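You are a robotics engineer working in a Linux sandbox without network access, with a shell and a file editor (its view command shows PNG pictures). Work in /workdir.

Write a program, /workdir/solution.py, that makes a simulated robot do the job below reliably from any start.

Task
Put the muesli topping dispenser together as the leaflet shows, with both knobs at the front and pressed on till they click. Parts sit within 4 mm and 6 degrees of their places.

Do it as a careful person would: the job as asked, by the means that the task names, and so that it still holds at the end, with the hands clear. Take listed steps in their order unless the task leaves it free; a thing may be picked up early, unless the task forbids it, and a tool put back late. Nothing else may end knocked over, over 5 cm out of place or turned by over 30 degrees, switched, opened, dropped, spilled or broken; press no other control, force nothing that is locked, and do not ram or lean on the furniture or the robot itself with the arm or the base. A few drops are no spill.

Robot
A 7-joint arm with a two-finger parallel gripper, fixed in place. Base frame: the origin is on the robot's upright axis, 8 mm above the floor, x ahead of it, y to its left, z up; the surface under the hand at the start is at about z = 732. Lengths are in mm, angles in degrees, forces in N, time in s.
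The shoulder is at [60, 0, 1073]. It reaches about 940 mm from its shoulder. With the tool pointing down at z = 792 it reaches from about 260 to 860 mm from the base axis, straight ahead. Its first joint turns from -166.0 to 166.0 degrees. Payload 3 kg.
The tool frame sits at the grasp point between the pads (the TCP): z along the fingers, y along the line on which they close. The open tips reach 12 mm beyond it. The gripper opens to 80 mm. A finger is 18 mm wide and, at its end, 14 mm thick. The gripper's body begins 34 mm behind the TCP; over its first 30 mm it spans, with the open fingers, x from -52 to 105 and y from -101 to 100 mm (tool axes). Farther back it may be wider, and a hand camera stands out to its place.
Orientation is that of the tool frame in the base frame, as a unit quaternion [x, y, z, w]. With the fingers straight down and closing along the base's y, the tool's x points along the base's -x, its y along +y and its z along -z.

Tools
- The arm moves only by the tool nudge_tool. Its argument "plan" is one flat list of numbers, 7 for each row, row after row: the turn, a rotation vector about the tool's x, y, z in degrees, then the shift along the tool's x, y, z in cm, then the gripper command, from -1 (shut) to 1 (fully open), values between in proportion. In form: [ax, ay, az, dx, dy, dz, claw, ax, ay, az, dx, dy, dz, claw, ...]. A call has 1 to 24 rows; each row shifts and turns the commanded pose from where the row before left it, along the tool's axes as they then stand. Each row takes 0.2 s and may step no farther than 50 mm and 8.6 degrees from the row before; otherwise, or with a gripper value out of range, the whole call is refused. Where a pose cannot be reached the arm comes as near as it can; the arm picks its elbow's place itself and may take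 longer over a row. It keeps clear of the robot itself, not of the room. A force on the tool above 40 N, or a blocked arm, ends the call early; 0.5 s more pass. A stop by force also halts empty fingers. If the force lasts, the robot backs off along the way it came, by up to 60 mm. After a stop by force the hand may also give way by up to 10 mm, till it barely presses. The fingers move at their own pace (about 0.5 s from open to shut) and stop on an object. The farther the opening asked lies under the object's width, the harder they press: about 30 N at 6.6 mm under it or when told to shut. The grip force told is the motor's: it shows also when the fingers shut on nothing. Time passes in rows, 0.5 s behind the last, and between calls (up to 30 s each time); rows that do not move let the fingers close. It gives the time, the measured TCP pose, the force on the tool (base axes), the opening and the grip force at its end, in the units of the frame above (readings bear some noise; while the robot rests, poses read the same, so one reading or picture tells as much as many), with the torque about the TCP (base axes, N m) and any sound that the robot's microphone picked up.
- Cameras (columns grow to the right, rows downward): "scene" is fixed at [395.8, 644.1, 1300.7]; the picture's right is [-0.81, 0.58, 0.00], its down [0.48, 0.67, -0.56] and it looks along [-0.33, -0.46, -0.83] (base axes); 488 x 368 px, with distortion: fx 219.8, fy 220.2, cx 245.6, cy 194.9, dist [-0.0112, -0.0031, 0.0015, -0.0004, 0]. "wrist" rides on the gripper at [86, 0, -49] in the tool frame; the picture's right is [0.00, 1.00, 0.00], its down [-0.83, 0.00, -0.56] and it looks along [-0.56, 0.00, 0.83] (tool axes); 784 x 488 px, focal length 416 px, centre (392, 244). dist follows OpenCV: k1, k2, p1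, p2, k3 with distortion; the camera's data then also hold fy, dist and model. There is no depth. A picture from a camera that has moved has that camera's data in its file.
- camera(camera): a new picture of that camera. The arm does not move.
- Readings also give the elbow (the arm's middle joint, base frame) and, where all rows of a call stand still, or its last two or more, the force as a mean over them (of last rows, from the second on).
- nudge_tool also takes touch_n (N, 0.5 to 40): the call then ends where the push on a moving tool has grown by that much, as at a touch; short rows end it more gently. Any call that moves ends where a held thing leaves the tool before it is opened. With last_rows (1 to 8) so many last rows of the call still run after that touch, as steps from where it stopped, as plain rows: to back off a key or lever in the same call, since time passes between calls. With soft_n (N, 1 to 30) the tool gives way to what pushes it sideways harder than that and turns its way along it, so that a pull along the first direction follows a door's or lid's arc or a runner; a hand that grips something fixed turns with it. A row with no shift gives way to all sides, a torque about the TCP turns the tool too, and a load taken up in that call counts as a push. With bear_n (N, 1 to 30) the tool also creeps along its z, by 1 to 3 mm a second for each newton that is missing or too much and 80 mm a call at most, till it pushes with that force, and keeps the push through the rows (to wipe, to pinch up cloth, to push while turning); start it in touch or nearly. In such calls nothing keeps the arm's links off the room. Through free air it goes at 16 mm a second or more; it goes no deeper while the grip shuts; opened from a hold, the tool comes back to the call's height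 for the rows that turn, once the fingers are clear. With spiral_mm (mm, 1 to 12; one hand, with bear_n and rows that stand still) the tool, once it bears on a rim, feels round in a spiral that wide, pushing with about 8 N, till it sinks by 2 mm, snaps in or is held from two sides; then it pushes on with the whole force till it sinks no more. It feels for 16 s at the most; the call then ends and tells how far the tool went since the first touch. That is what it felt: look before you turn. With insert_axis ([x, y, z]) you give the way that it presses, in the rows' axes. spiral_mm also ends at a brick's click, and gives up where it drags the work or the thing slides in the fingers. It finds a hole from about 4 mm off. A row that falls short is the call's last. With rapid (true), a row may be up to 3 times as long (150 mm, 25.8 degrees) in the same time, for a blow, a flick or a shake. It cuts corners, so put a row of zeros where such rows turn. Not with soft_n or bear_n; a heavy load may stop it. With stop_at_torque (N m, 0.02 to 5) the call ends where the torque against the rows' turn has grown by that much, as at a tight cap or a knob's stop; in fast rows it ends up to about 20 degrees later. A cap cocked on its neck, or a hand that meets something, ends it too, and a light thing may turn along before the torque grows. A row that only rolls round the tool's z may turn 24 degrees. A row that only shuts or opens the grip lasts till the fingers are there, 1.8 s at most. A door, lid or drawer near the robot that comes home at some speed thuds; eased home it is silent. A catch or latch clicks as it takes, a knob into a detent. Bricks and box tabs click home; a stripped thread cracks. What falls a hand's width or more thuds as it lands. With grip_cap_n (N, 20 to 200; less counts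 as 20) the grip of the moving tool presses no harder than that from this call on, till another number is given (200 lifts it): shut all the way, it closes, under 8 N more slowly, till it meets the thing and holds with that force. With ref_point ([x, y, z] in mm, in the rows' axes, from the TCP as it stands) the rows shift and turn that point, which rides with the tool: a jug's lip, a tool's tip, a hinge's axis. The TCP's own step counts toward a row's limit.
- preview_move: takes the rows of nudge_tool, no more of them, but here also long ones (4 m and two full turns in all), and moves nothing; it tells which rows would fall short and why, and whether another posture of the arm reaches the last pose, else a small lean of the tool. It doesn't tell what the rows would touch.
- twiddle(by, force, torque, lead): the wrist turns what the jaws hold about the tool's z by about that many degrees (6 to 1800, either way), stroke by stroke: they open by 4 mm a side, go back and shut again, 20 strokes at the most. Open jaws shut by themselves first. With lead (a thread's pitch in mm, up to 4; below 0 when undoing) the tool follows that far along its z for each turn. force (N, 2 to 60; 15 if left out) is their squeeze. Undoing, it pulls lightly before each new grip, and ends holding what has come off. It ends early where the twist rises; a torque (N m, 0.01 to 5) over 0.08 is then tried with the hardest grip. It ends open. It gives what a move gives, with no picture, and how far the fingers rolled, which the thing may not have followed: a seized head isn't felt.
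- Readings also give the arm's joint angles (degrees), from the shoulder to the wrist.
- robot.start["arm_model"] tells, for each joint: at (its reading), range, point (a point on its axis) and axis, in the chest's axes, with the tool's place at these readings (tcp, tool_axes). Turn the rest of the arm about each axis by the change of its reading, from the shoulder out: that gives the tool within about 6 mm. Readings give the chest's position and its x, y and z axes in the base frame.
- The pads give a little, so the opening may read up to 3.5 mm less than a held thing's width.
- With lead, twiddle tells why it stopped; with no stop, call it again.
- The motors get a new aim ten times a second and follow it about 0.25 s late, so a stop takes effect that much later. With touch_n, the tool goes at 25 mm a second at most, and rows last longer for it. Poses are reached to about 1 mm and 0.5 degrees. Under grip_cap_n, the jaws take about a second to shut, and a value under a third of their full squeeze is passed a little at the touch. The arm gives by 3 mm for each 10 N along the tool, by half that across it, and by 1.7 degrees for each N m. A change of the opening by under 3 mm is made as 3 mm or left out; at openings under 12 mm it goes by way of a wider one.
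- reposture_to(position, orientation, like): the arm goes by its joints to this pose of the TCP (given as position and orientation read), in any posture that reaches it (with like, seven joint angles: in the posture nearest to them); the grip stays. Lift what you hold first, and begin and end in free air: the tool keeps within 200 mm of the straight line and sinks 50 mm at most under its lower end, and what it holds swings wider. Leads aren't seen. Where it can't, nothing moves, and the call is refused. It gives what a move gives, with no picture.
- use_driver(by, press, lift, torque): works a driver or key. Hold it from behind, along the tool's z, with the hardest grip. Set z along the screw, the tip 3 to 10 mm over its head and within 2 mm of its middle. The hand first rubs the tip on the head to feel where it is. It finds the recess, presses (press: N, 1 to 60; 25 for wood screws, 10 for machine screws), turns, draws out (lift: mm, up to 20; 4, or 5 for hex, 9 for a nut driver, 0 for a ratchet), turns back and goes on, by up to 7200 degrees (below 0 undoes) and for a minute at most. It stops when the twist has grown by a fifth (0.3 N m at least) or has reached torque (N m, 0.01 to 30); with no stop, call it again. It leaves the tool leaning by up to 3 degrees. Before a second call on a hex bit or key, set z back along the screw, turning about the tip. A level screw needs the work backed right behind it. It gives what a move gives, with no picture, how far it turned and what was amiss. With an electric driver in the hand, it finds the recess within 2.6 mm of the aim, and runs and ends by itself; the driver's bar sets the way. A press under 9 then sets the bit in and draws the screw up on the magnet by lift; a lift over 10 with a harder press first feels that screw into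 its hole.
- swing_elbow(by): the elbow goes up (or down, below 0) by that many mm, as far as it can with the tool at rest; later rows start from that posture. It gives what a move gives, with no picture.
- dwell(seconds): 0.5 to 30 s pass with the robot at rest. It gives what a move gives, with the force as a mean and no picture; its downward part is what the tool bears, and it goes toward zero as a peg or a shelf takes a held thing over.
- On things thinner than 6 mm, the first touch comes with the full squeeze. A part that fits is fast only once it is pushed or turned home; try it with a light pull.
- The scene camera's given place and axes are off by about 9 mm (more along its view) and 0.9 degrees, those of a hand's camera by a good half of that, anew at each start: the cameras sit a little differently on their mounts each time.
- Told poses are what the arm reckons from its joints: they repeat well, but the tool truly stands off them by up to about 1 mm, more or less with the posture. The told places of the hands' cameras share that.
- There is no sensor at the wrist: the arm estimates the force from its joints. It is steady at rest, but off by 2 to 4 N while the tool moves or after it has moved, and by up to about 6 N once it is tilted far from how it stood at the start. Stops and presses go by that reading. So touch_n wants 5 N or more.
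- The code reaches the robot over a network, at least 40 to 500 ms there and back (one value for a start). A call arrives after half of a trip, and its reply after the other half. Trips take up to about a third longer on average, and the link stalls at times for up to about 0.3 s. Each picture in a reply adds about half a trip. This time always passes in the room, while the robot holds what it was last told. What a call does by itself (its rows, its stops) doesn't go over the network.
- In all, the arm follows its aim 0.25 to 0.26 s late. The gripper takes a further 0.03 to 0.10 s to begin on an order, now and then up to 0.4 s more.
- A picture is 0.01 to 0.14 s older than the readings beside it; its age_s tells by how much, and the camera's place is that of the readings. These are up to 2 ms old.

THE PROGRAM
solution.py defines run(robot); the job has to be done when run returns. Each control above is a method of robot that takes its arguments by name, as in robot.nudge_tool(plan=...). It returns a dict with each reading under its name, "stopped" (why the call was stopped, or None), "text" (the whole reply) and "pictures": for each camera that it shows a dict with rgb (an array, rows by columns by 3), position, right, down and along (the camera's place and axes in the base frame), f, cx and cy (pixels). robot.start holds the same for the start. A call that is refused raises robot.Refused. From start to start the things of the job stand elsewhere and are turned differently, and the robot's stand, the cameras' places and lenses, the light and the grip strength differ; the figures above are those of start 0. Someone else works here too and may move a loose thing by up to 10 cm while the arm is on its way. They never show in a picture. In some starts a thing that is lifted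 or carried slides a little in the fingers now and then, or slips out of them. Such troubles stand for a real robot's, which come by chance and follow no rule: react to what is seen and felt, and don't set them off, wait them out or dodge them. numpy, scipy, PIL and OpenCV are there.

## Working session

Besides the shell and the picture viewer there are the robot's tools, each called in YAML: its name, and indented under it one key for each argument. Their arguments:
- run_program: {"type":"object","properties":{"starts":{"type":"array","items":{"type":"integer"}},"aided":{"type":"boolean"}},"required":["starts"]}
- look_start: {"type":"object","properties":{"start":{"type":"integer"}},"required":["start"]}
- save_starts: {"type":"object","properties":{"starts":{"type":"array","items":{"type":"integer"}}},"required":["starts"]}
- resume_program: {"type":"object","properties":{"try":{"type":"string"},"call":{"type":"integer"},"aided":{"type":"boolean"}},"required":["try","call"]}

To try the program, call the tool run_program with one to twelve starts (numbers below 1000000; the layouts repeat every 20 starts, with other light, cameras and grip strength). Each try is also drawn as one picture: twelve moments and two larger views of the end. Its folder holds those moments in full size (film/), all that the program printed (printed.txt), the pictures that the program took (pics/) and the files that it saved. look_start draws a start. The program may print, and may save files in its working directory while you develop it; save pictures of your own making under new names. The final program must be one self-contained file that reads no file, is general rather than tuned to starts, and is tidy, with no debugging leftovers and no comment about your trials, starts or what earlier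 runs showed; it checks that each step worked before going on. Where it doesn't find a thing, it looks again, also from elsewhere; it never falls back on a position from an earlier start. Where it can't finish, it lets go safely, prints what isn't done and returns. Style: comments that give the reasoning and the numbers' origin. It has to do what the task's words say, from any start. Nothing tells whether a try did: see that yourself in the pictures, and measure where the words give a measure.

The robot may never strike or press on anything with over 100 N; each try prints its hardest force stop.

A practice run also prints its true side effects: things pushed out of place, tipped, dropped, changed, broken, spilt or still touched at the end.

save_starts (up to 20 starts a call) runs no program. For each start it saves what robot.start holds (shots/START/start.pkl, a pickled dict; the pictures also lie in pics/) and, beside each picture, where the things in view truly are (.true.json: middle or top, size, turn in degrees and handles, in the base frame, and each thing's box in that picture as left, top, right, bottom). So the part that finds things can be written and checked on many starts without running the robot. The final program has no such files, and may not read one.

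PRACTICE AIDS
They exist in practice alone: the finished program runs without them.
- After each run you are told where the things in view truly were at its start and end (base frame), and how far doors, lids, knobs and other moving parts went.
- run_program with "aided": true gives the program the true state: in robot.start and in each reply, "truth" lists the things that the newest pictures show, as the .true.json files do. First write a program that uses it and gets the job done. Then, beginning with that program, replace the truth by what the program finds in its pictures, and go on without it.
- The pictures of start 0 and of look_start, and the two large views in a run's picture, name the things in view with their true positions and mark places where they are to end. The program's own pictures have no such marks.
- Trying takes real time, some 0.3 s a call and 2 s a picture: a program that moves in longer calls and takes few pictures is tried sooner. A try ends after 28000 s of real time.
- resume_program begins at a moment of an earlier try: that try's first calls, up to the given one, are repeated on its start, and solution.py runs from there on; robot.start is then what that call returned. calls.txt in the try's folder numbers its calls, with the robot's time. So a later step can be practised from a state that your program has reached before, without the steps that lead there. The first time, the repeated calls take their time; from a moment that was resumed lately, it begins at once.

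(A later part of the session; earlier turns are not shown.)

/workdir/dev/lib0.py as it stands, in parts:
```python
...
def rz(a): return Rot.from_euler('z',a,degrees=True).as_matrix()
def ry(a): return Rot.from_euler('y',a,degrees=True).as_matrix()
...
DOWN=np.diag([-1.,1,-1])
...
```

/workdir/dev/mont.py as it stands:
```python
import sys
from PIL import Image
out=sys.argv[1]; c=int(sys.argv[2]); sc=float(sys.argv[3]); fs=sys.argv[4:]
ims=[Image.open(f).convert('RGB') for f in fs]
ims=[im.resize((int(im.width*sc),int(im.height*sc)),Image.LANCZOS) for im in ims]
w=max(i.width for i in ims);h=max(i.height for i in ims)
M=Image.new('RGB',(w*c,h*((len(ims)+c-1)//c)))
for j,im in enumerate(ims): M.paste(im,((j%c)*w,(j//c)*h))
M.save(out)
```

View /tmp/a.png

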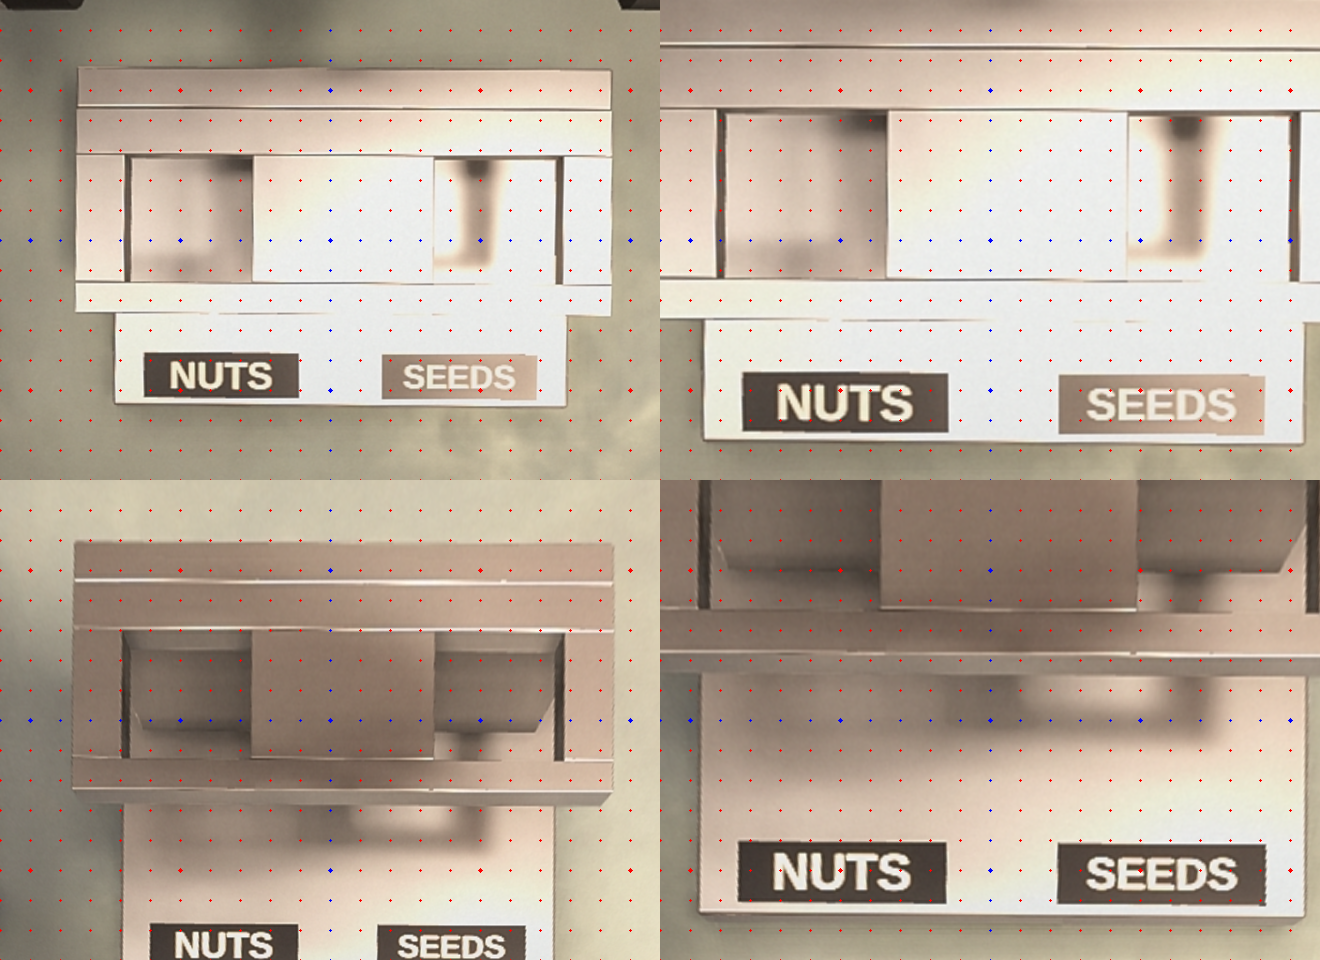

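View /tmp/b.png

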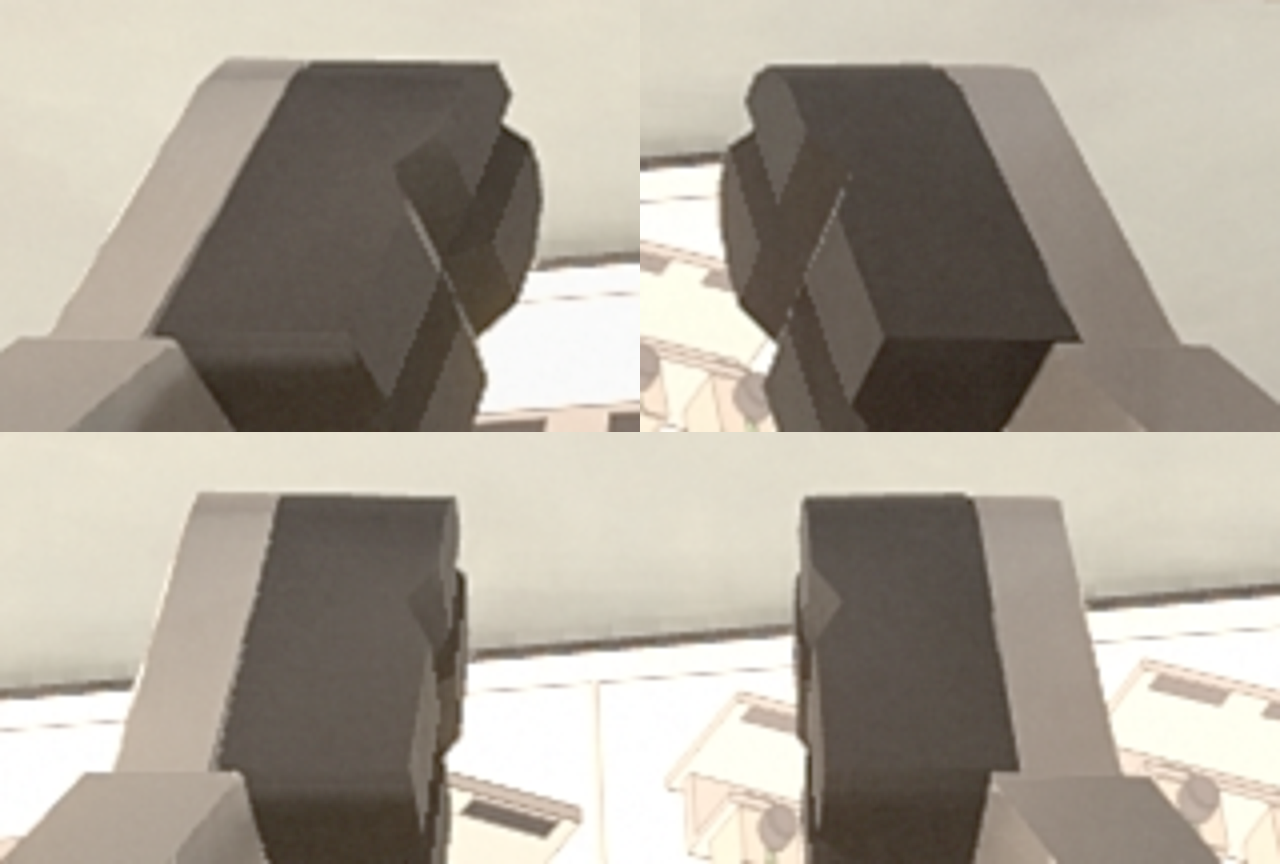

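```bash
cd /workdir; cat > dev/kin.py <<'EOF'
class Kin:
    def __init__(s,start):
        m=start['arm_model']; C=np.array(start['chest axes']).T; o=np.array(start['chest position'])
        s.at=np.array(m['at']); s.lo,s.hi=np.array(m['range']).T
        s.pt=np.array(m['point'])@C.T+o; s.ax=np.array(m['axis'])@C.T; s.ax/=np.linalg.norm(s.ax,axis=1)[:,None]
        s.tcp=C@m['tcp']+o; s.R0=C@np.array(m['tool_axes']).T
    def fk(s,q):
        q=np.atleast_2d(q); n=len(q); R=np.tile(np.eye(3),(n,1,1)); t=np.zeros((n,3)); P=[];A=[]
        for j in range(7):
            P.append(R@s.pt[j]+t); A.append(R@s.ax[j])
            R=R@Rot.from_rotvec(np.radians(q[:,j]-s.at[j])[:,None]*s.ax[j]).as_matrix(); t=P[-1]-R@s.pt[j]
        return R@s.tcp+t,R@s.R0,np.stack(P,1),np.stack(A,1)
    def ik(s,p,R,q,it=60):
        q=np.atleast_2d(q).astype(float)
        for i in range(it):
            x,X,P,A=s.fk(q)
            e=np.hstack([(p-x)/300,Rot.from_matrix(R@X.transpose(0,2,1)).as_rotvec()])
            J=np.concatenate([np.cross(A,x[:,None]-P)/300,A],2)
            d=(J@np.linalg.solve(J.transpose(0,2,1)@J+0.003*np.eye(6),e[...,None]))[...,0]
            d*=np.minimum(1,0.4/(np.abs(d).max(1,keepdims=True)+1e-9))
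            q=np.clip(q+np.degrees(d),s.lo,s.hi)
        return q,np.linalg.norm(e,axis=1)<0.003
    def all(s,p,R,n=300):
        q,ok=s.ik(p,R,np.random.default_rng(0).uniform(s.lo,s.hi,(n,7))); return q[ok]
    def margin(s,q): return np.minimum(q-s.lo,s.hi-q).min(-1)
EOF
cat dev/lib0.py dev/kin.py > /tmp/k.py; cat >> /tmp/k.py <<'EOF'
import pickle
np.set_printoptions(suppress=True,precision=0,linewidth=200)
k=Kin(pickle.load(open('shots/0/start.pkl','rb')))
for r in (420,510,620):
  for th,up in ((0,1),(15,1),(15,0),(30,0),(45,0),(60,0)):
    R=rz(45)@DOWN@ry(th-90)@rz(180*up); p=np.array([60,0,828])+r*rz(45)[:,0]
    q=k.all(p,R,500); P=k.fk(q)[2]; ok=(P[:,3,2]>950)&(P[:,4,2]>810); q=q[ok];P=P[ok]
    if not len(q): print(r,th,up,'none'); continue
    for sg in (1,-1):
        m=np.where(q[:,4]*sg>0,k.margin(q),-1); i=m.argmax(); print(r,th,up,'margin %.0f'%m[i],q[i],'elbow',(P[i,3]-[60,0,0])@rz(45),'wrist',(P[i,4]-[60,0,0])@rz(45))
EOF
python3 /tmp/k.py
```

```text
420 0 1 margin 17 [-60.  82.  48. 157. 128.  60. -64.] elbow [ -23. -325. 1061.] wrist [213. -79. 867.]
420 0 1 margin 16 [ 146.   78.  -48.  158. -130.   64.   61.] elbow [  -4.  327. 1082.] wrist [213.  77. 871.]
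420 15 1 margin 11 [-65.  85.  54. 159. 153.  50. -80.] elbow [ -49. -322. 1051.] wrist [224. -87. 896.]
420 15 1 margin 11 [ -25.  -85.  126.  159. -153.   50.   80.] elbow [ -48.  323. 1054.] wrist [224.  87. 897.]
420 15 0 margin 11 [ 113.  -87. -127.  159.  153.   49.   98.] elbow [ -57. -320. 1041.] wrist [223. -87. 893.]
420 15 0 margin 11 [ -27.  -82.  125.  159. -153.   52. -104.] elbow [ -36.  325. 1071.] wrist [225.  85. 902.]
420 30 0 none
420 45 0 margin 11 [-32. -72. 111. 159. 153.  48. -84.] elbow [   4.  319. 1145.] wrist [267.  87. 968.]
420 45 0 margin 11 [ -58.   71.   69.  158. -153.   48.   85.] elbow [   5. -317. 1149.] wrist [268. -88. 969.]
420 60 0 margin 26 [ -65.  -24.  123.  148.  137.   14. -114.] elbow [ 123.  138. 1342.] wrist [ 348.   80. 1025.]
420 60 0 margin 23 [ -41.   39.   69.  151. -128.   26.   94.] elbow [  90. -216. 1300.] wrist [ 322.  -88. 1010.]
510 0 1 margin 22 [-41.  76.  55. 146. 142.  66. -56.] elbow [  87. -313. 1101.] wrist [303. -73. 877.]
510 0 1 margin 20 [ -53.  -71.  127.  147. -144.   70.   51.] elbow [ 109.  302. 1132.] wrist [303.  69. 883.]
510 15 1 margin 2 [ 125.  -94. -120.  145.  162.   48.  -86.] elbow [  18. -319. 1008.] wrist [311. -88. 887.]
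510 15 1 margin 2 [ -36.  -94.  120.  145. -162.   48.   86.] elbow [  20.  320. 1010.] wrist [312.  88. 888.]
510 15 0 margin 2 [-55.  95.  60. 145. 162.  48.  93.] elbow [  17. -319. 1006.] wrist [311. -88. 886.]
510 15 0 margin 2 [ 144.   93.  -61.  145. -162.   49.  -95.] elbow [  22.  321. 1015.] wrist [312.  88. 889.]
510 30 0 none
510 45 0 margin 18 [134.  71. -70. 143. 146.  45. -85.] elbow [  85.  307. 1147.] wrist [358.  87. 969.]
510 45 0 margin 18 [ -43.   71.   70.  143. -146.   45.   85.] elbow [  86. -305. 1150.] wrist [358. -88. 969.]
510 60 0 margin 40 [102.  32. -47. 134. 120.  14. -96.] elbow [ 167.  149. 1311.] wrist [ 415.   87. 1012.]
510 60 0 margin 36 [ -29.   46.   62.  137. -117.   28.   83.] elbow [ 140. -222. 1267.] wrist [ 397.  -87. 1002.]
620 0 1 margin 15 [-31.  84.  61. 127. 148.  58. -57.] elbow [ 148. -291. 1068.] wrist [413. -74. 875.]
620 0 1 margin 14 [ 117.   78.  -59.  128. -150.   61.   52.] elbow [ 163.  282. 1098.] wrist [413.  70. 882.]
620 15 1 none
620 15 0 none
620 30 0 none
620 45 0 margin 26 [114.  66. -64. 122. 138.  36. -86.] elbow [ 177.  257. 1170.] wrist [470.  88. 971.]
620 45 0 margin 26 [ -24.   65.   64.  121. -138.   35.   88.] elbow [ 179. -253. 1176.] wrist [471. -88. 972.]
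620 60 0 margin 52 [ 98.  47. -48. 118. 101.  21. -72.] elbow [ 210.  176. 1250.] wrist [493.  83. 994.]
620 60 0 margin 48 [  -9.   48.   50.  118. -101.   22.   71.] elbow [ 208. -182. 1246.] wrist [492. -83. 993.]
```

```bash
cd /workdir; cat > dev/lib1.py <<'EOF'
import numpy as np, time
from scipy.spatial.transform import Rotation as Rot
np.set_printoptions(suppress=True,precision=1,linewidth=200)
LOG=open('log.txt','w')
def log(*x): print(*x,file=LOG,flush=True)
def unit(v):
    v=np.asarray(v,float); return v/np.linalg.norm(v)
def rz(a): return Rot.from_euler('z',a,degrees=True).as_matrix()
def ry(a): return Rot.from_euler('y',a,degrees=True).as_matrix()
def rx(a): return Rot.from_euler('x',a,degrees=True).as_matrix()
DOWN=np.diag([-1.,1,-1]); ez=np.array([0,0,1.])
class Arm:
    def __init__(s,robot):
        s.r=robot; s.claw=min(1,robot.start['width']/40-1) if robot.start['gripper_force']<5 else -1; s.take(robot.start); s.sync()
    def sync(s): s.cp,s.cR=s.p.copy(),s.R.copy()
    def take(s,o):
        s.o=o; s.p=np.array(o['position'],float); s.R=Rot.from_quat(o['orientation']).as_matrix(); s.q=np.array(o['joint angles']); s.F=np.array(o['wrist_force'])
        if o.get('heard'): log('HEARD',o['heard'])
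        return o
    def rows(s,way,step=45,turn=8):
        p=s.cp;R=s.cR;out=[]
        for (q,Q) in way:
            q=np.array(q,float)
            rv=Rot.from_matrix(R.T@Q).as_rotvec(degrees=True)
            n=max(1,int(np.ceil(max(np.linalg.norm(q-p)/step,np.linalg.norm(rv)/turn))))
            d=(q-p)/n
            for i in range(n):
                out.append([*(rv/n),*(R.T@d/10),s.claw]); R=R@Rot.from_rotvec(rv/n,degrees=True).as_matrix()
            p=q
        s.cp,s.cR=p,R
        return out
    def go(s,*way,step=45,turn=8,rest=0,quiet=False,**kw):
        p0=s.cp
        rows=s.rows(way,step,turn)+[[0]*6+[s.claw]]*rest
        for i in range(0,len(rows),24):
            o=s.take(s.r.nudge_tool(plan=[float(x) for r in rows[i:i+24] for x in r],**kw))
            if o['stopped']:
                log('STOP',o['stopped'][:80]); d=unit(s.cp-p0); s.cp=p0+d*((s.p-p0)@d); break
        if not quiet: log('go',np.round(way[-1][0],1),'err',s.p-way[-1][0],'%.2f'%np.degrees(Rot.from_matrix(s.R.T@way[-1][1]).magnitude()),s.q.round(),s.F,o['width'],o['t'])
        return o
    def grip(s,w,**kw):
        s.claw=float(np.clip(w/40-1,-1,1))
        o=s.take(s.r.nudge_tool(plan=[0,0,0,0,0,0,s.claw],**kw)); log('grip',w,o['width'],o['gripper_force'],o['stopped'],s.F); return o
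    def lookpose(s,target,dist,yaw,pitch):
        R=rz(yaw)@DOWN@ry(pitch)
        c=np.array(target)-dist*(R@np.array([-0.563,0,0.8264]))
        return c-R@np.array([86.,0,-49]),R
    def rep(s,p,R,like):
        o=s.take(s.r.reposture_to(position=[float(x) for x in p],orientation=[float(x) for x in Rot.from_matrix(R).as_quat()],like=[float(x) for x in like]))
        log('rep',np.round(like),s.q,s.p-p,o['stopped'],o['t']); s.take(s.r.dwell(seconds=1)); log('   ',s.p-p,s.F); s.cp,s.cR=np.array(p),R
    def pic(s): return s.r.camera(camera='wrist')
EOF
cat dev/lib1.py dev/kin.py > solution.py; cat >> solution.py <<'EOF'
def run(robot):
    a=Arm(robot); kin=Kin(robot.start)
    T=robot.start['truth']
    g=lambda n:[t for t in T if n in t['name']]
    top=lambda t:np.array([*t['centre'][:2],t['foot_top_z'][1]])
    st=g('stand')[0]; s=st['size'][0]/200; Y=st['yaw']; ex,ey=rz(Y).T[:2]
    H=top(st)+s*(52*ex+5*ey)
    c=g('cream')[1]; R=rz((c['yaw']+90)%180)@DOWN; C=top(c)
    a.go((C+150*ez,R)); a.go((C+30*ez,R),rest=3); a.pic(); a.go((C-2*ez,R),touch_n=8); a.grip(0); dz=a.p[2]-C[2]
    a.go((C+130*ez,R)); R=rz(Y+90)@DOWN
    a.go((H+110*ez,R),rest=3); a.pic(); a.go((H+(dz+80*s)*ez,R),rest=3); a.pic(); a.go((H+40*ez,R),touch_n=8); ctop=a.p[2]-dz; log('chute body',(ctop-H[2])/s)
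    a.grip(80); a.go((H+150*ez,R)); o=a.pic(); log([t for t in o['truth'] if 'cream' in t['name']][1],H)
    w=g('paddle')[0]; W=top(w); R=rz(w['yaw']+90)@DOWN
    a.go((W+130*ez,R)); q0=a.q; a.grip(30); a.go((W+20*ez,R),rest=3); a.go((W-4*ez,R),step=10,rest=3); a.grip(0); a.go((W+20*ez,R),step=5); a.go((W+180*ez,R)); a.pic()
    RH=rz(Y+90)@DOWN@ry(-90)@rz(180); A=H+22*s*ez-(27*s+16)*ey
    def level(p):
        q=kin.all(p,RH); P=kin.fk(q)[2]; q=q[(P[:,3,2]>950)&(P[:,4,2]>p[2])&(q[:,4]>0)&(q[:,1]>0)]; a.rep(p,RH,q[kin.margin(q).argmax()])
    level(A+140*ez); a.pic(); robot.camera(camera='scene')
    a.go((A+55*ez,RH),step=20,rest=3); a.pic(); a.go((A-10*ez,RH),touch_n=6); log('axis',(a.p[2]-H[2])/s); a.pic(); zax=a.p[2]
    a.grip(30); a.go((a.cp-50*ey,RH),step=15,rest=3); o=a.pic(); log([t for t in o['truth'] if 'paddle' in t['name']][0])
    a.go((A+140*ez-20*ey,RH))
    k=g('knob')[0]; K=top(k); a.rep(W+130*ez,R,q0); a.grip(50); a.go((K+130*ez,R),(K+20*ez,R),rest=3); a.go((K-6*ez,R),step=10,rest=3); a.grip(0); a.go((K+220*ez,R))
    level(A+140*ez-20*ey)
    wt=[t for t in a.pic()['truth'] if 'paddle' in t['name']][0]; tip=np.array(wt['centre'])-40*s*ey
    a.go((tip-50*ey,RH),step=20,rest=3); a.pic(); a.go((tip-20*ey,RH),step=20,rest=3); a.pic(); robot.camera(camera='scene')
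    F0=a.F
    for i in range(35):
        o=a.go((a.cp+ey,RH),rest=2,quiet=True); log((a.p-tip)@rz(Y),(a.F-F0)@rz(Y))
        if o.get('heard'): break
    a.pic()
EOF
```

```text
(no output)
```

run_program:
  starts: [0]
  aided: true

```text
start 0: the program crashed; ended at 31 s after 23 calls; force stops 0; side effects: md wheel0 is still touched; picture: runs/006_start0/film.png
truly, at the start (base frame, mm): cream chute middle [41.0, 653.0, 771.0], turned -144.0 degrees; green paddle wheel middle [545.0, 323.0, 781.0], turned -34.0 degrees; clear hopper middle [78.0, 760.0, 791.0], turned -39.0 degrees; hopper lid middle [594.0, 401.0, 751.0], turned -34.0 degrees; cream chute middle [118.0, 593.0, 771.0], turned -165.0 degrees; green paddle wheel middle [628.0, 268.0, 781.0], turned -34.0 degrees; clear hopper middle [137.0, 696.0, 791.0], turned 63.0 degrees; hopper lid middle [681.0, 343.0, 751.0], turned -34.0 degrees; black knob middle [492.0, 248.0, 747.0], turned 146.0 degrees; black knob middle [579.0, 190.0, 747.0], turned 146.0 degrees; dispenser stand middle [345.0, 494.0, 770.0], turned -36.0 degrees
truly, at the end (base frame, mm): cream chute middle [41.0, 653.0, 771.0], turned -144.0 degrees; green paddle wheel middle [545.0, 323.0, 965.0], turned -34.0 degrees; clear hopper middle [78.0, 760.0, 791.0], turned -39.0 degrees; hopper lid middle [594.0, 401.0, 751.0], turned -34.0 degrees; cream chute middle [388.0, 469.0, 821.0], turned 144.0 degrees; green paddle wheel middle [628.0, 268.0, 781.0], turned -34.0 degrees; clear hopper middle [137.0, 696.0, 791.0], turned 63.0 degrees; hopper lid middle [681.0, 343.0, 751.0], turned -34.0 degrees; black knob middle [492.0, 248.0, 747.0], turned 146.0 degrees; black knob middle [579.0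, 190.0, 747.0], turned 146.0 degrees; wheel rest middle [586.0, 295.0, 744.0], turned -34.0 degrees; wheel tray middle [586.0, 295.0, 738.0], turned -34.0 degrees; dispenser stand middle [345.0, 494.0, 770.0], turned -36.0 degrees
Traceback (most recent call last):
  File "solution.py", line 94, in run
    level(A+140*ez); a.pic(); robot.camera(camera='scene')
    ~~~~~^^^^^^^^^^
  File "solution.py", line 93, in level
    q=kin.all(p,RH); P=kin.fk(q)[2]; q=q[(P[:,3,2]>950)&(P[:,4,2]>p[2])&(q[:,4]>0)&(q[:,1]>0)]; a.rep(p,RH,q[kin.margin(q).argmax()])
                                                                                                ~~~~~^^^^^^^^^^^^^^^^^^^^^^^^^^^^^^^^
  File "solution.py", line 49, in rep
    o=s.take(s.r.reposture_to(position=[float(x) for x in p],orientation=[float(x) for x in Rot.from_matrix(R).as_quat()],like=[float(x) for x in like]))
             ~~~~~~~~~~~~~~~~^^^^^^^^^^^^^^^^^^^^^^^^^^^^^^^^^^^^^^^^^^^^^^^^^^^^^^^^^^^^^^^^^^^^^^^^^^^^^^^^^^^^^^^^^^^^^^^^^^^^^^^^^^^^^^^^^^^^^^^^^^^
Refused: it found no way there; nothing moved
```

```bash
cd /workdir; d=$(ls -d runs/* | tail -1); cut -c1-170 $d/log.txt; python3 dev/mont.py /tmp/a.png 4 0.55 $(ls $d/pics/*.png | tail -n +3)
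```

```text
go [118. 593. 955.] err [-0.5  0.1 -0.6] 0.33 [ 73.  16.  12. 115.  -5.  49. -17.] [ 0.5 -1.5 -1.8] 80.1 3.4
go [118. 593. 835.] err [-0.2 -0.2 -0.1] 0.27 [ 76.  29.   9. 117.  -8.  35. -16.] [ 2.3  0.5 -1.8] 80.1 5.3
go [118. 593. 803.] err [-0.3 -0.4 -0.4] 0.27 [ 76.  33.   8. 116.  -9.  31. -15.] [-0.1 -1.6  2.1] 80.1 7.5
grip 0 53.2 30.1 None [-0.1 -1.7  2.1]
go [118. 593. 935.] err [-0.1 -0.8 -1.2] 0.32 [ 73.  18.  12. 116.  -5.  46. -17.] [-0.2 -0.3 -2.2] 53.2 10.3
go [388.2 468.5 917. ] err [-0.1 -0.  -1. ] 0.15 [ 60.  16.  -5. 122.   2.  42.  -0.] [ 0.2 -0.1 -1.4] 53.2 13.0
go [388.2 468.5 881.6] err [-0.5 -0.1 -0.8] 0.15 [ 59.  20.  -4. 123.   2.  38.  -1.] [ 0.1 -2.6 -0.8] 53.2 14.8
STOP stopped in row 1: the force on the tool changed by as much as was asked; the com
go [388.2 468.5 847. ] err [-0.2  0.2  5.8] 0.15 [ 59.  23.  -4. 123.   2.  34.  -1.] [-0.2  1.   0.6] 53.2 17.3
chute body 50.0
grip 80 80.1 0.2 None [-0.2  1.2 -0.2]
go [388.2 468.5 957. ] err [-0.5 -0.3  0.3] 0.10 [ 58.  12.  -3. 121.   1.  47.   0.] [1.1 0.4 0.4] 80.1 19.6
{'name': 'cream chute', 'centre': [388.0, 469.0, 821.0], 'size': [54.0, 54.0, 69.0], 'yaw': 144.0, 'tilt': 0, 'foot_top_z': [786.0, 855.0]} [388.2 468.5 807. ]
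go [545. 323. 949.] err [ 0.2 -0.2 -0.3] 0.33 [ 43.  15. -10. 119.   4.  47. -25.] [ 1.1  0.1 -0.4] 80.1 21.6
grip 30 29.5 0.1 None [ 0.4  0.1 -0.5]
go [545. 323. 839.] err [-0.6  0.   0. ] 0.26 [ 43.  26.  -9. 120.   8.  34. -28.] [ 0.6  1.3 -0.4] 29.5 24.7
go [545. 323. 815.] err [-0.5 -0.6 -0.3] 0.26 [ 42.  30.  -8. 120.   8.  32. -28.] [ 0.2 -0.3 -0.5] 29.5 26.6
grip 0 6.6 30.5 None [ 0.2 -0.3 -0.6]
go [545. 323. 839.] err [-0.2 -0.4 -0.4] 0.26 [ 43.  27.  -9. 120.   7.  34. -27.] [ 0.8 -0.3 -2. ] 6.6 29.3
go [545. 323. 999.] err [-0.4 -1.   0.3] 0.26 [ 43.  10. -10. 116.   2.  54. -24.] [ 1.8 -0.6 -1.7] 6.6 30.8
```

View /tmp/a.png

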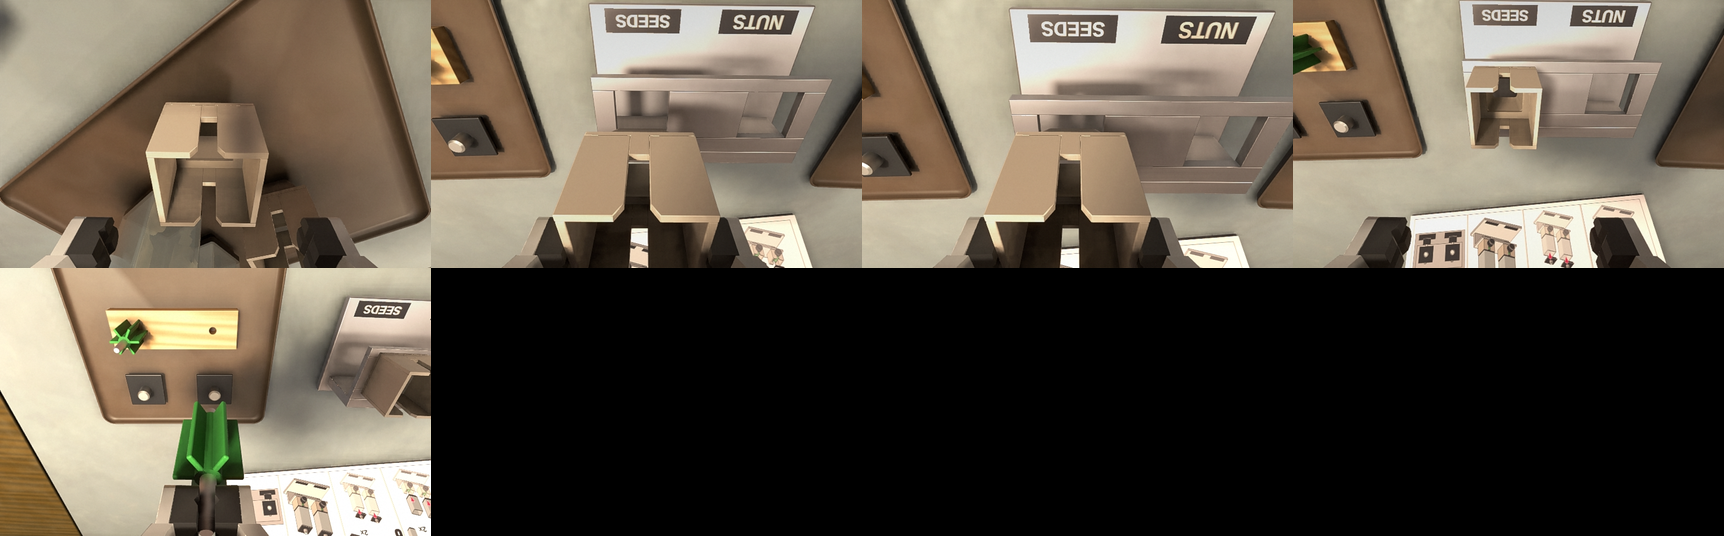

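```bash
cd /workdir; cat >> dev/kin.py <<'EOF'
    def onto(s,q,p):
        q=np.atleast_2d(q).astype(float)
        for i in range(15):
            x,X,P,A=s.fk(q); J=np.cross(A,x[:,None]-P)/300
            d=(J@np.linalg.solve(J.transpose(0,2,1)@J+0.01*np.eye(3),((p-x)/300)[...,None]))[...,0]
            q=np.clip(q+np.degrees(d)*0.7,s.lo+5,s.hi-5)
        return q
    def via(s,q0,q1,n):
        u=np.linspace(0,1,n+1)[1:-1,None]; x=s.fk([q0,q1])[0]
        return s.onto(q0+u*(q1-q0),x[0]+u*(x[1]-x[0]))
EOF
cat dev/lib0.py dev/kin.py > /tmp/k.py; cat >> /tmp/k.py <<'EOF'
import pickle
np.set_printoptions(suppress=True,precision=1,linewidth=200)
k=Kin(pickle.load(open('shots/0/start.pkl','rb')))
RH=rz(54)@DOWN@ry(-90)@rz(180); p=np.array([388.2,468.5,968])-42*rz(54)[:,0]
q=k.all(p,RH); P=k.fk(q)[2]; q=q[(P[:,3,2]>950)&(P[:,4,2]>p[2])&(q[:,4]>0)&(q[:,1]>0)]; q1=q[k.margin(q).argmax()]; print(q1)
q0=np.array([43.,10,-10,116,2,54,-24])
for u in np.linspace(0,1,7):
    x,X,P,A=k.fk(q0+u*(q1-q0)); print(x,X[0,:,2],X[0,:,0])
for q in k.via(q0,q1,4):
    x,X,P,A=k.fk(q); print(q.round(),x,X[0,:,2],X[0,:,0],P[0,3],P[0,4])
EOF
python3 /tmp/k.py
python3 - <<'EOF'
s=open('/workdir/solution.py').read(); run=s[s.index('def run'):]
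run=run.replace("a.rep(p,RH,q[kin.margin(q).argmax()])","swing(p,RH,q[kin.margin(q).argmax()])").replace("a.rep(W+130*ez,R,q0)","swing(W+180*ez,R,q0)").replace("    def level(p):","""    def swing(p,R,q1):
        for q in kin.via(a.q,q1,3):
            x,X,_,_=kin.fk(q); a.rep(x[0],X[0],q)
        a.rep(p,R,q1)
    def level(p):""")
open('/workdir/dev/run1.py','w').write(run)
EOF
cat dev/lib1.py dev/kin.py dev/run1.py > solution.py
```

```text
[-46.8  95.   73.9 150.1 160.5  50.6 -85.3]
[[ 547.3  320.4 1005.3]] [ 0. -0. -1.] [-0.6 -0.8 -0. ]
[[466.1 321.7 841.4]] [-0.4  0.2 -0.9] [-0.7 -0.7  0.1]
[[369.8 336.4 747.2]] [-0.6  0.6 -0.6] [-0.8 -0.5  0.3]
[[297.1 376.1 727.9]] [-0.4  0.9 -0.2] [-0.8 -0.3  0.5]
[[274.3 424.5 770.1]] [-0.  1. -0.] [-0.7 -0.   0.8]
[[303.  452.5 855.7]] [0.3 0.9 0. ] [-0.3  0.1  0.9]
[[363.5 434.5 968. ]] [ 0.6  0.8 -0. ] [-0. -0.  1.]
[ 18.  10.  12. 121.  42.  59. -39.] [[501.3 349.  996. ]] [-0.3  0.5 -0.8] [-0.8 -0.6 -0.1] [ 181.3   56.  1370.8] [ 480.9  229.8 1185.6]
[-18.  21.  44. 130.  81.  70. -55.] [[455.4 377.5 986.6]] [-0.3  0.9 -0.1] [-0.9 -0.3 -0. ] [ 237.4    1.3 1347. ] [ 471.6  175.5 1084.3]
[-42.  65.  68. 145. 118.  61. -70.] [[409.5 406.  977.3]] [0.3 0.9 0.4] [-0.7 -0.   0.7] [ 331.8 -145.  1180.9] [370.7 184.6 970.7]
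```

run_program:
  starts: [0]
  aided: true

```text
start 0: the program ran to its end; ended at 139 s after 97 calls; force stops 0; side effects: md knob0 is still touched; picture: runs/007_start0/film.png
truly, at the start (base frame, mm): cream chute middle [41.0, 653.0, 771.0], turned -144.0 degrees; green paddle wheel middle [545.0, 323.0, 781.0], turned -34.0 degrees; clear hopper middle [78.0, 760.0, 791.0], turned -39.0 degrees; hopper lid middle [594.0, 401.0, 751.0], turned -34.0 degrees; cream chute middle [118.0, 593.0, 771.0], turned -165.0 degrees; green paddle wheel middle [628.0, 268.0, 781.0], turned -34.0 degrees; clear hopper middle [137.0, 696.0, 791.0], turned 63.0 degrees; hopper lid middle [681.0, 343.0, 751.0], turned -34.0 degrees; black knob middle [492.0, 248.0, 747.0], turned 146.0 degrees; black knob middle [579.0, 190.0, 747.0], turned 146.0 degrees; dispenser stand middle [345.0, 494.0, 770.0], turned -36.0 degrees
truly, at the end (base frame, mm): cream chute middle [41.0, 653.0, 771.0], turned -144.0 degrees; green paddle wheel middle [400.0, 480.0, 820.0], turned 169.0 degrees; clear hopper middle [78.0, 760.0, 791.0], turned -39.0 degrees; hopper lid middle [594.0, 401.0, 751.0], turned -34.0 degrees; cream chute middle [354.0, 508.0, 842.0], turned -146.0 degrees; green paddle wheel middle [628.0, 268.0, 781.0], turned -34.0 degrees; clear hopper middle [137.0, 696.0, 791.0], turned 63.0 degrees; hopper lid middle [681.0, 343.0, 751.0], turned -34.0 degrees; black knob middle [372.0, 441.0, 817.0], turned -35.0 degrees; black knob middle [579.0, 190.0, 747.0], turned 146.0 degrees; dispenser stand middle [351.0, 497.0, 770.0], turned -32.0 degrees; wheel rest middle [586.0, 295.0, 744.0], turned -34.0 degrees; wheel tray middle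 [586.0, 295.0, 738.0], turned -34.0 degrees; topping dispenser leaflet middle [554.0, 773.0, 865.0], turned -27.0 degrees; chute tray middle [86.0, 679.0, 738.0], turned -39.0 degrees
```

```bash
cd /workdir; d=$(ls -d runs/* | tail -1); cut -c1-170 $d/log.txt | tail -n +21; python3 dev/mont.py /tmp/a.png 3 0.65 $(ls $d/pics/*.png | tail -n +8); tail -3 $d/calls.txt
```

```text
rep [  8.  11.  21. 124.  56.  61. -45.] [  8.1  11.3  19.9 123.7  55.8  61.5 -44.7] [ 0.2  0.2 -0.2] None 33.5
    [ 0.4  0.2 -0.1] [ 0.8  1.  -3. ]
rep [-38.  50.  64. 140. 105.  66. -65.] [-37.5  49.2  63.1 140.6 105.7  67.2 -65.1] [ 0.  -0.2  0.2] None 37.7
    [-0.1 -0.1  0. ] [-2.7  1.1 -1.8]
rep [-47.  95.  74. 150. 161.  51. -85.] [-45.8  91.   74.6 150.5 160.9  52.  -81.6] [-0.1 -0.   0.2] None 41.7
    [ 0.1 -0.  -0. ] [-0.4  1.9 -1.3]
go [363.6 434.6 883.1] err [-0.3  0.2  0.3] 0.16 [-38.  83.  64. 147. 148.  59. -66.] [-0.5 -1.1  2.9] 6.6 46.1
go [363.6 434.6 818.1] err [-0.3 -0.1 -0.2] 0.14 [-31.  83.  55. 142. 141.  64. -60.] [-0.8  0.6 -0.7] 7.0 49.7
axis 11.354166666666643
grip 30 29.9 0.1 None [-1.1  0.6 -0.4]
go [334.2 394.2 818.1] err [ 0.3 -0.1  0.1] 0.00 [-36.  80.  51. 149. 137.  66. -60.] [-2.1  3.  -2.8] 29.9 53.1
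{'name': 'green paddle wheel', 'centre': [386.0, 460.0, 816.0], 'size': [34.0, 31.0, 77.0], 'yaw': 164.0, 'tilt': 103, 'foot_top_z': [786.0, 847.0]}
go [351.8 418.4 968.1] err [-0.   0.5  0.7] 0.23 [-45.  74.  77. 155. 162.  57. -67.] [-3.2  2.2 -2.7] 29.9 54.9
rep [-34.  39.  60. 143. 107.  68. -53.] [-34.7  39.5  60.1 142.4 105.9  67.1 -52.9] [-0.1  0.1  0.1] None 57.0
    [-0.1  0.1  0. ] [-1.2  2.1 -2.1]
rep [  9.  13.  20. 126.  57.  56. -39.] [  7.9  12.8  21.1 126.4  56.6  55.9 -38.6] [-0.3 -0.2  0.3] None 60.8
    [-0.2 -0.3 -0. ] [-0.3  1.2 -2. ]
rep [ 44.  15. -10. 119.   4.  47. -25.] [ 41.7  10.5  -8.3 116.2   1.9  53.6 -23.7] [0.2 0.5 0.1] None 64.6
    [0.1 0.5 0. ] [ 1.5  0.8 -1.7]
grip 50 49.9 0.1 None [ 1.7  0.9 -1.8]
go [492. 248. 777.] err [ 0.2 -0.1 -0.3] 0.13 [ 38.  26.  -6. 136.   9.  19. -33.] [-0.2  0.7 -0.3] 49.9 70.0
go [492. 248. 751.] err [-0.3  0.2 -0.1] 0.13 [ 36.  30.  -5. 135.  10.  16. -33.] [ 0.8 -0.4  0.2] 49.9 71.9
grip 0 28.8 30.0 None [ 0.9 -0.3  0. ]
go [492. 248. 977.] err [-0.2 -0.7  0.2] 0.23 [ 39.  -1.  -9. 135.  -0.  46. -26.] [ 1.3 -0.4 -2.9] 28.8 75.3
rep [  5.   1.  22. 136.  54.  58. -45.] [ 36.3   1.1 -10.2 136.2  54.4  57.9 -45.7] [-0.2  0.3 -0.4] None 77.6
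    [-0.1  0.3 -0.4] [ 1.2 -0.5 -2.6]
rep [-44.  45.  64. 148. 103.  68. -64.] [-43.5  43.6  64.  147.6 104.   68.8 -64.2] [0.2 0.2 0.2] None 82.5
    [0.2 0.3 0.1] [-3.5  3.8 -2.7]
rep [-49.  92.  73. 154. 160.  51. -83.] [-48.6  88.5  74.1 154.  160.   52.5 -79.8] [-0.3 -0.3  0.3] None 86.5
    [-0.2 -0.2  0.1] [-0.9 -0.9 -1.7]
go [334.  388.5 816. ] err [-0.   0.6 -0.1] 0.00 [-40.  84.  51. 149. 135.  63. -63.] [-1.9  1.  -1. ] 28.8 91.3
go [351.7 412.8 816. ] err [ 0.2  0.6 -0.1] 0.00 [-36.  84.  54. 145. 138.  63. -61.] [-1.8  1.4 -3.2] 28.8 93.2
[ -0.4 -18.5   0. ] [-0.2 -0.9  1.8]
[ -0.5 -17.4  -0.2] [ 0.1 -0.1  2.2]
[ -0.4 -16.5  -0.2] [-0.2 -1.   2.3]
[ -0.6 -15.6  -0.2] [ 0.5 -1.2  0.8]
[ -0.4 -14.4   0. ] [ 0.6 -0.3  1.4]
[ -0.4 -13.6  -0.3] [-1.   0.2 -0.1]
[ -0.7 -12.5  -0.3] [-0.3 -0.7  1.2]
[ -0.4 -11.4  -0.2] [-0.9 -0.4  1.2]
[ -0.5 -10.6  -0.2] [-0.5  0.   1.4]
[-0.6 -9.4 -0.2] [0.1 0.6 1.4]
[ 0.7 -8.5 -0.3] [-0.3 -1.1 -0.5]
[ 0.4 -7.6 -0.2] [ 0.8 -0.3 -0.1]
[ 0.4 -6.6 -0.4] [ 1.2 -2.2 -0.3]
[ 0.6 -5.6  0.6] [ 1.6 -1.7  1.1]
[ 0.4 -4.6  0.5] [ 0.9 -2.9  0.8]
[ 0.4 -3.3  0.6] [ 0.1 -0.9  0. ]
[ 0.2 -2.6  0.5] [-0.9 -0.6  0.1]
[ 0.2 -1.4  0.4] [-0.8 -0.8  0.5]
[-0.  -0.5  0.4] [ 1.2 -2.1 -0.1]
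[0.1 0.4 0.5] [ 0.1 -1.9  1.6]
[0.2 1.1 0.4] [-0.3 -1.2  1.3]
[0.2 1.1 0.4] [-0.3 -3.2  1.5]
[0.2 1.1 0.4] [ 0.  -5.8  2. ]
[0.1 1.2 0.4] [ 0.8 -8.8  2.3]
[0.1 1.2 0.3] [ -0.1 -11.4   1.9]
[0.1 1.7 0.4] [  2.5 -12.9   2.1]
[0.3 2.1 0.4] [  2.9 -13.6   2.2]
[-0.   2.9  0.4] [  4.9 -16.2   4.6]
[0.2 4.2 0.6] [  4.2 -15.7   3.7]
[-0.3  5.1  0.3] [  4.6 -16.6   5.3]
[-0.4  6.7  0.5] [  3.9 -15.6   3.4]
[-0.3  7.5  0.5] [  4.1 -14.3   3.5]
[-0.3  8.7  0.7] [  2.9 -15.6   3.3]
[-0.4  8.8  0.5] [  2.7 -15.2   2.9]
[-0.3 10.1  0.5] [  4.1 -16.5   4.1]
95 137.2 s nudge_tool
96 138.5 s nudge_tool
97 138.7 s camera
```

View /tmp/a.png

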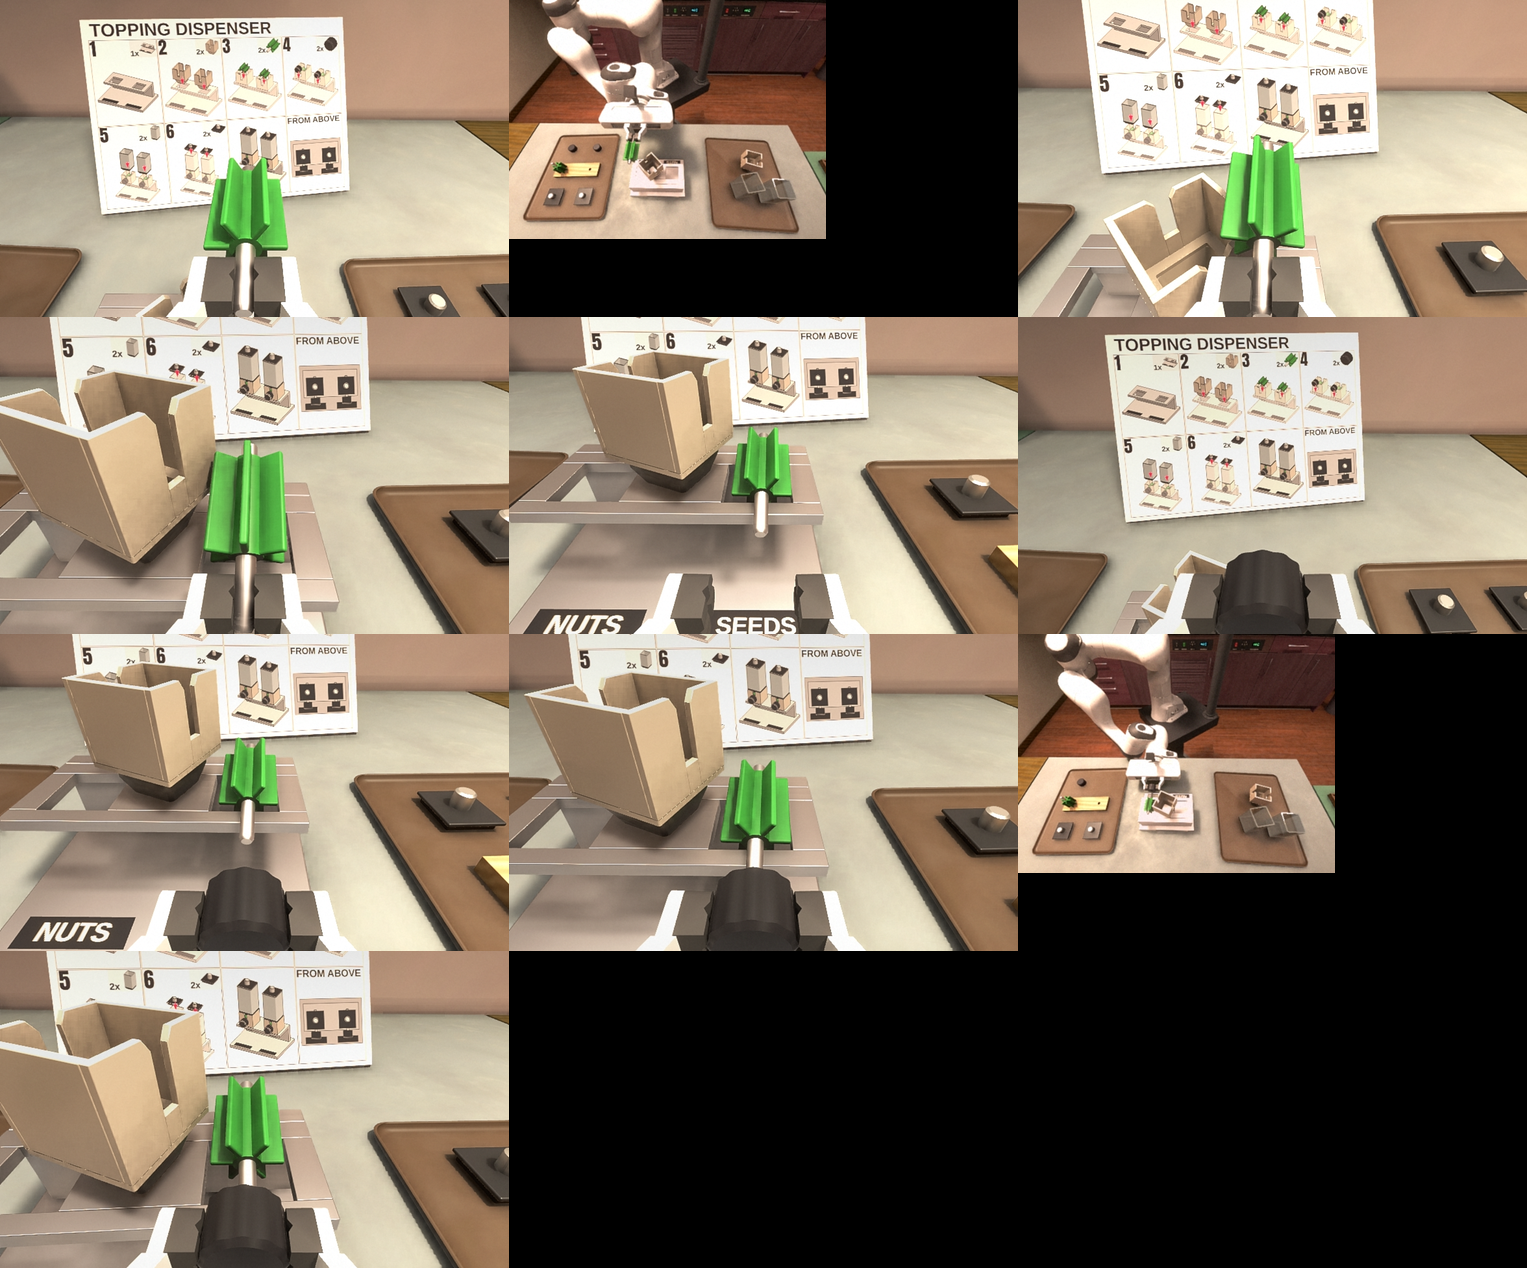

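```bash
cd /workdir; python3 - <<'EOF'
s=open('/workdir/dev/lib1.py').read()
s=s.replace("        if o.get('heard')","""        if o.get('truth'):
            now=[(t['name'],t['centre'],t['yaw'],t['tilt']) for t in o['truth'][:10]]
            for x,y in zip(now,getattr(s,'was',now)):
                if x!=y and 'chute' in x[0]: log('   MOVED',o['t'],x)
            s.was=now
        if o.get('heard')""").replace("def pic(s): return s.r.camera(camera='wrist')","def pic(s):\n        o=s.r.camera(camera='wrist'); s.take(s.r.dwell(seconds=0.5)); return o")
s=s.replace("s.take(s.r.dwell(seconds=1)); log('   ',s.p-p,s.F);","s.pic();")
open('/workdir/dev/lib1.py','w').write(s)
EOF
cat dev/lib1.py dev/kin.py > solution.py; sed -n '1,/    F0=a.F/p' dev/run1.py >> solution.py
```

```text
(no output)
```

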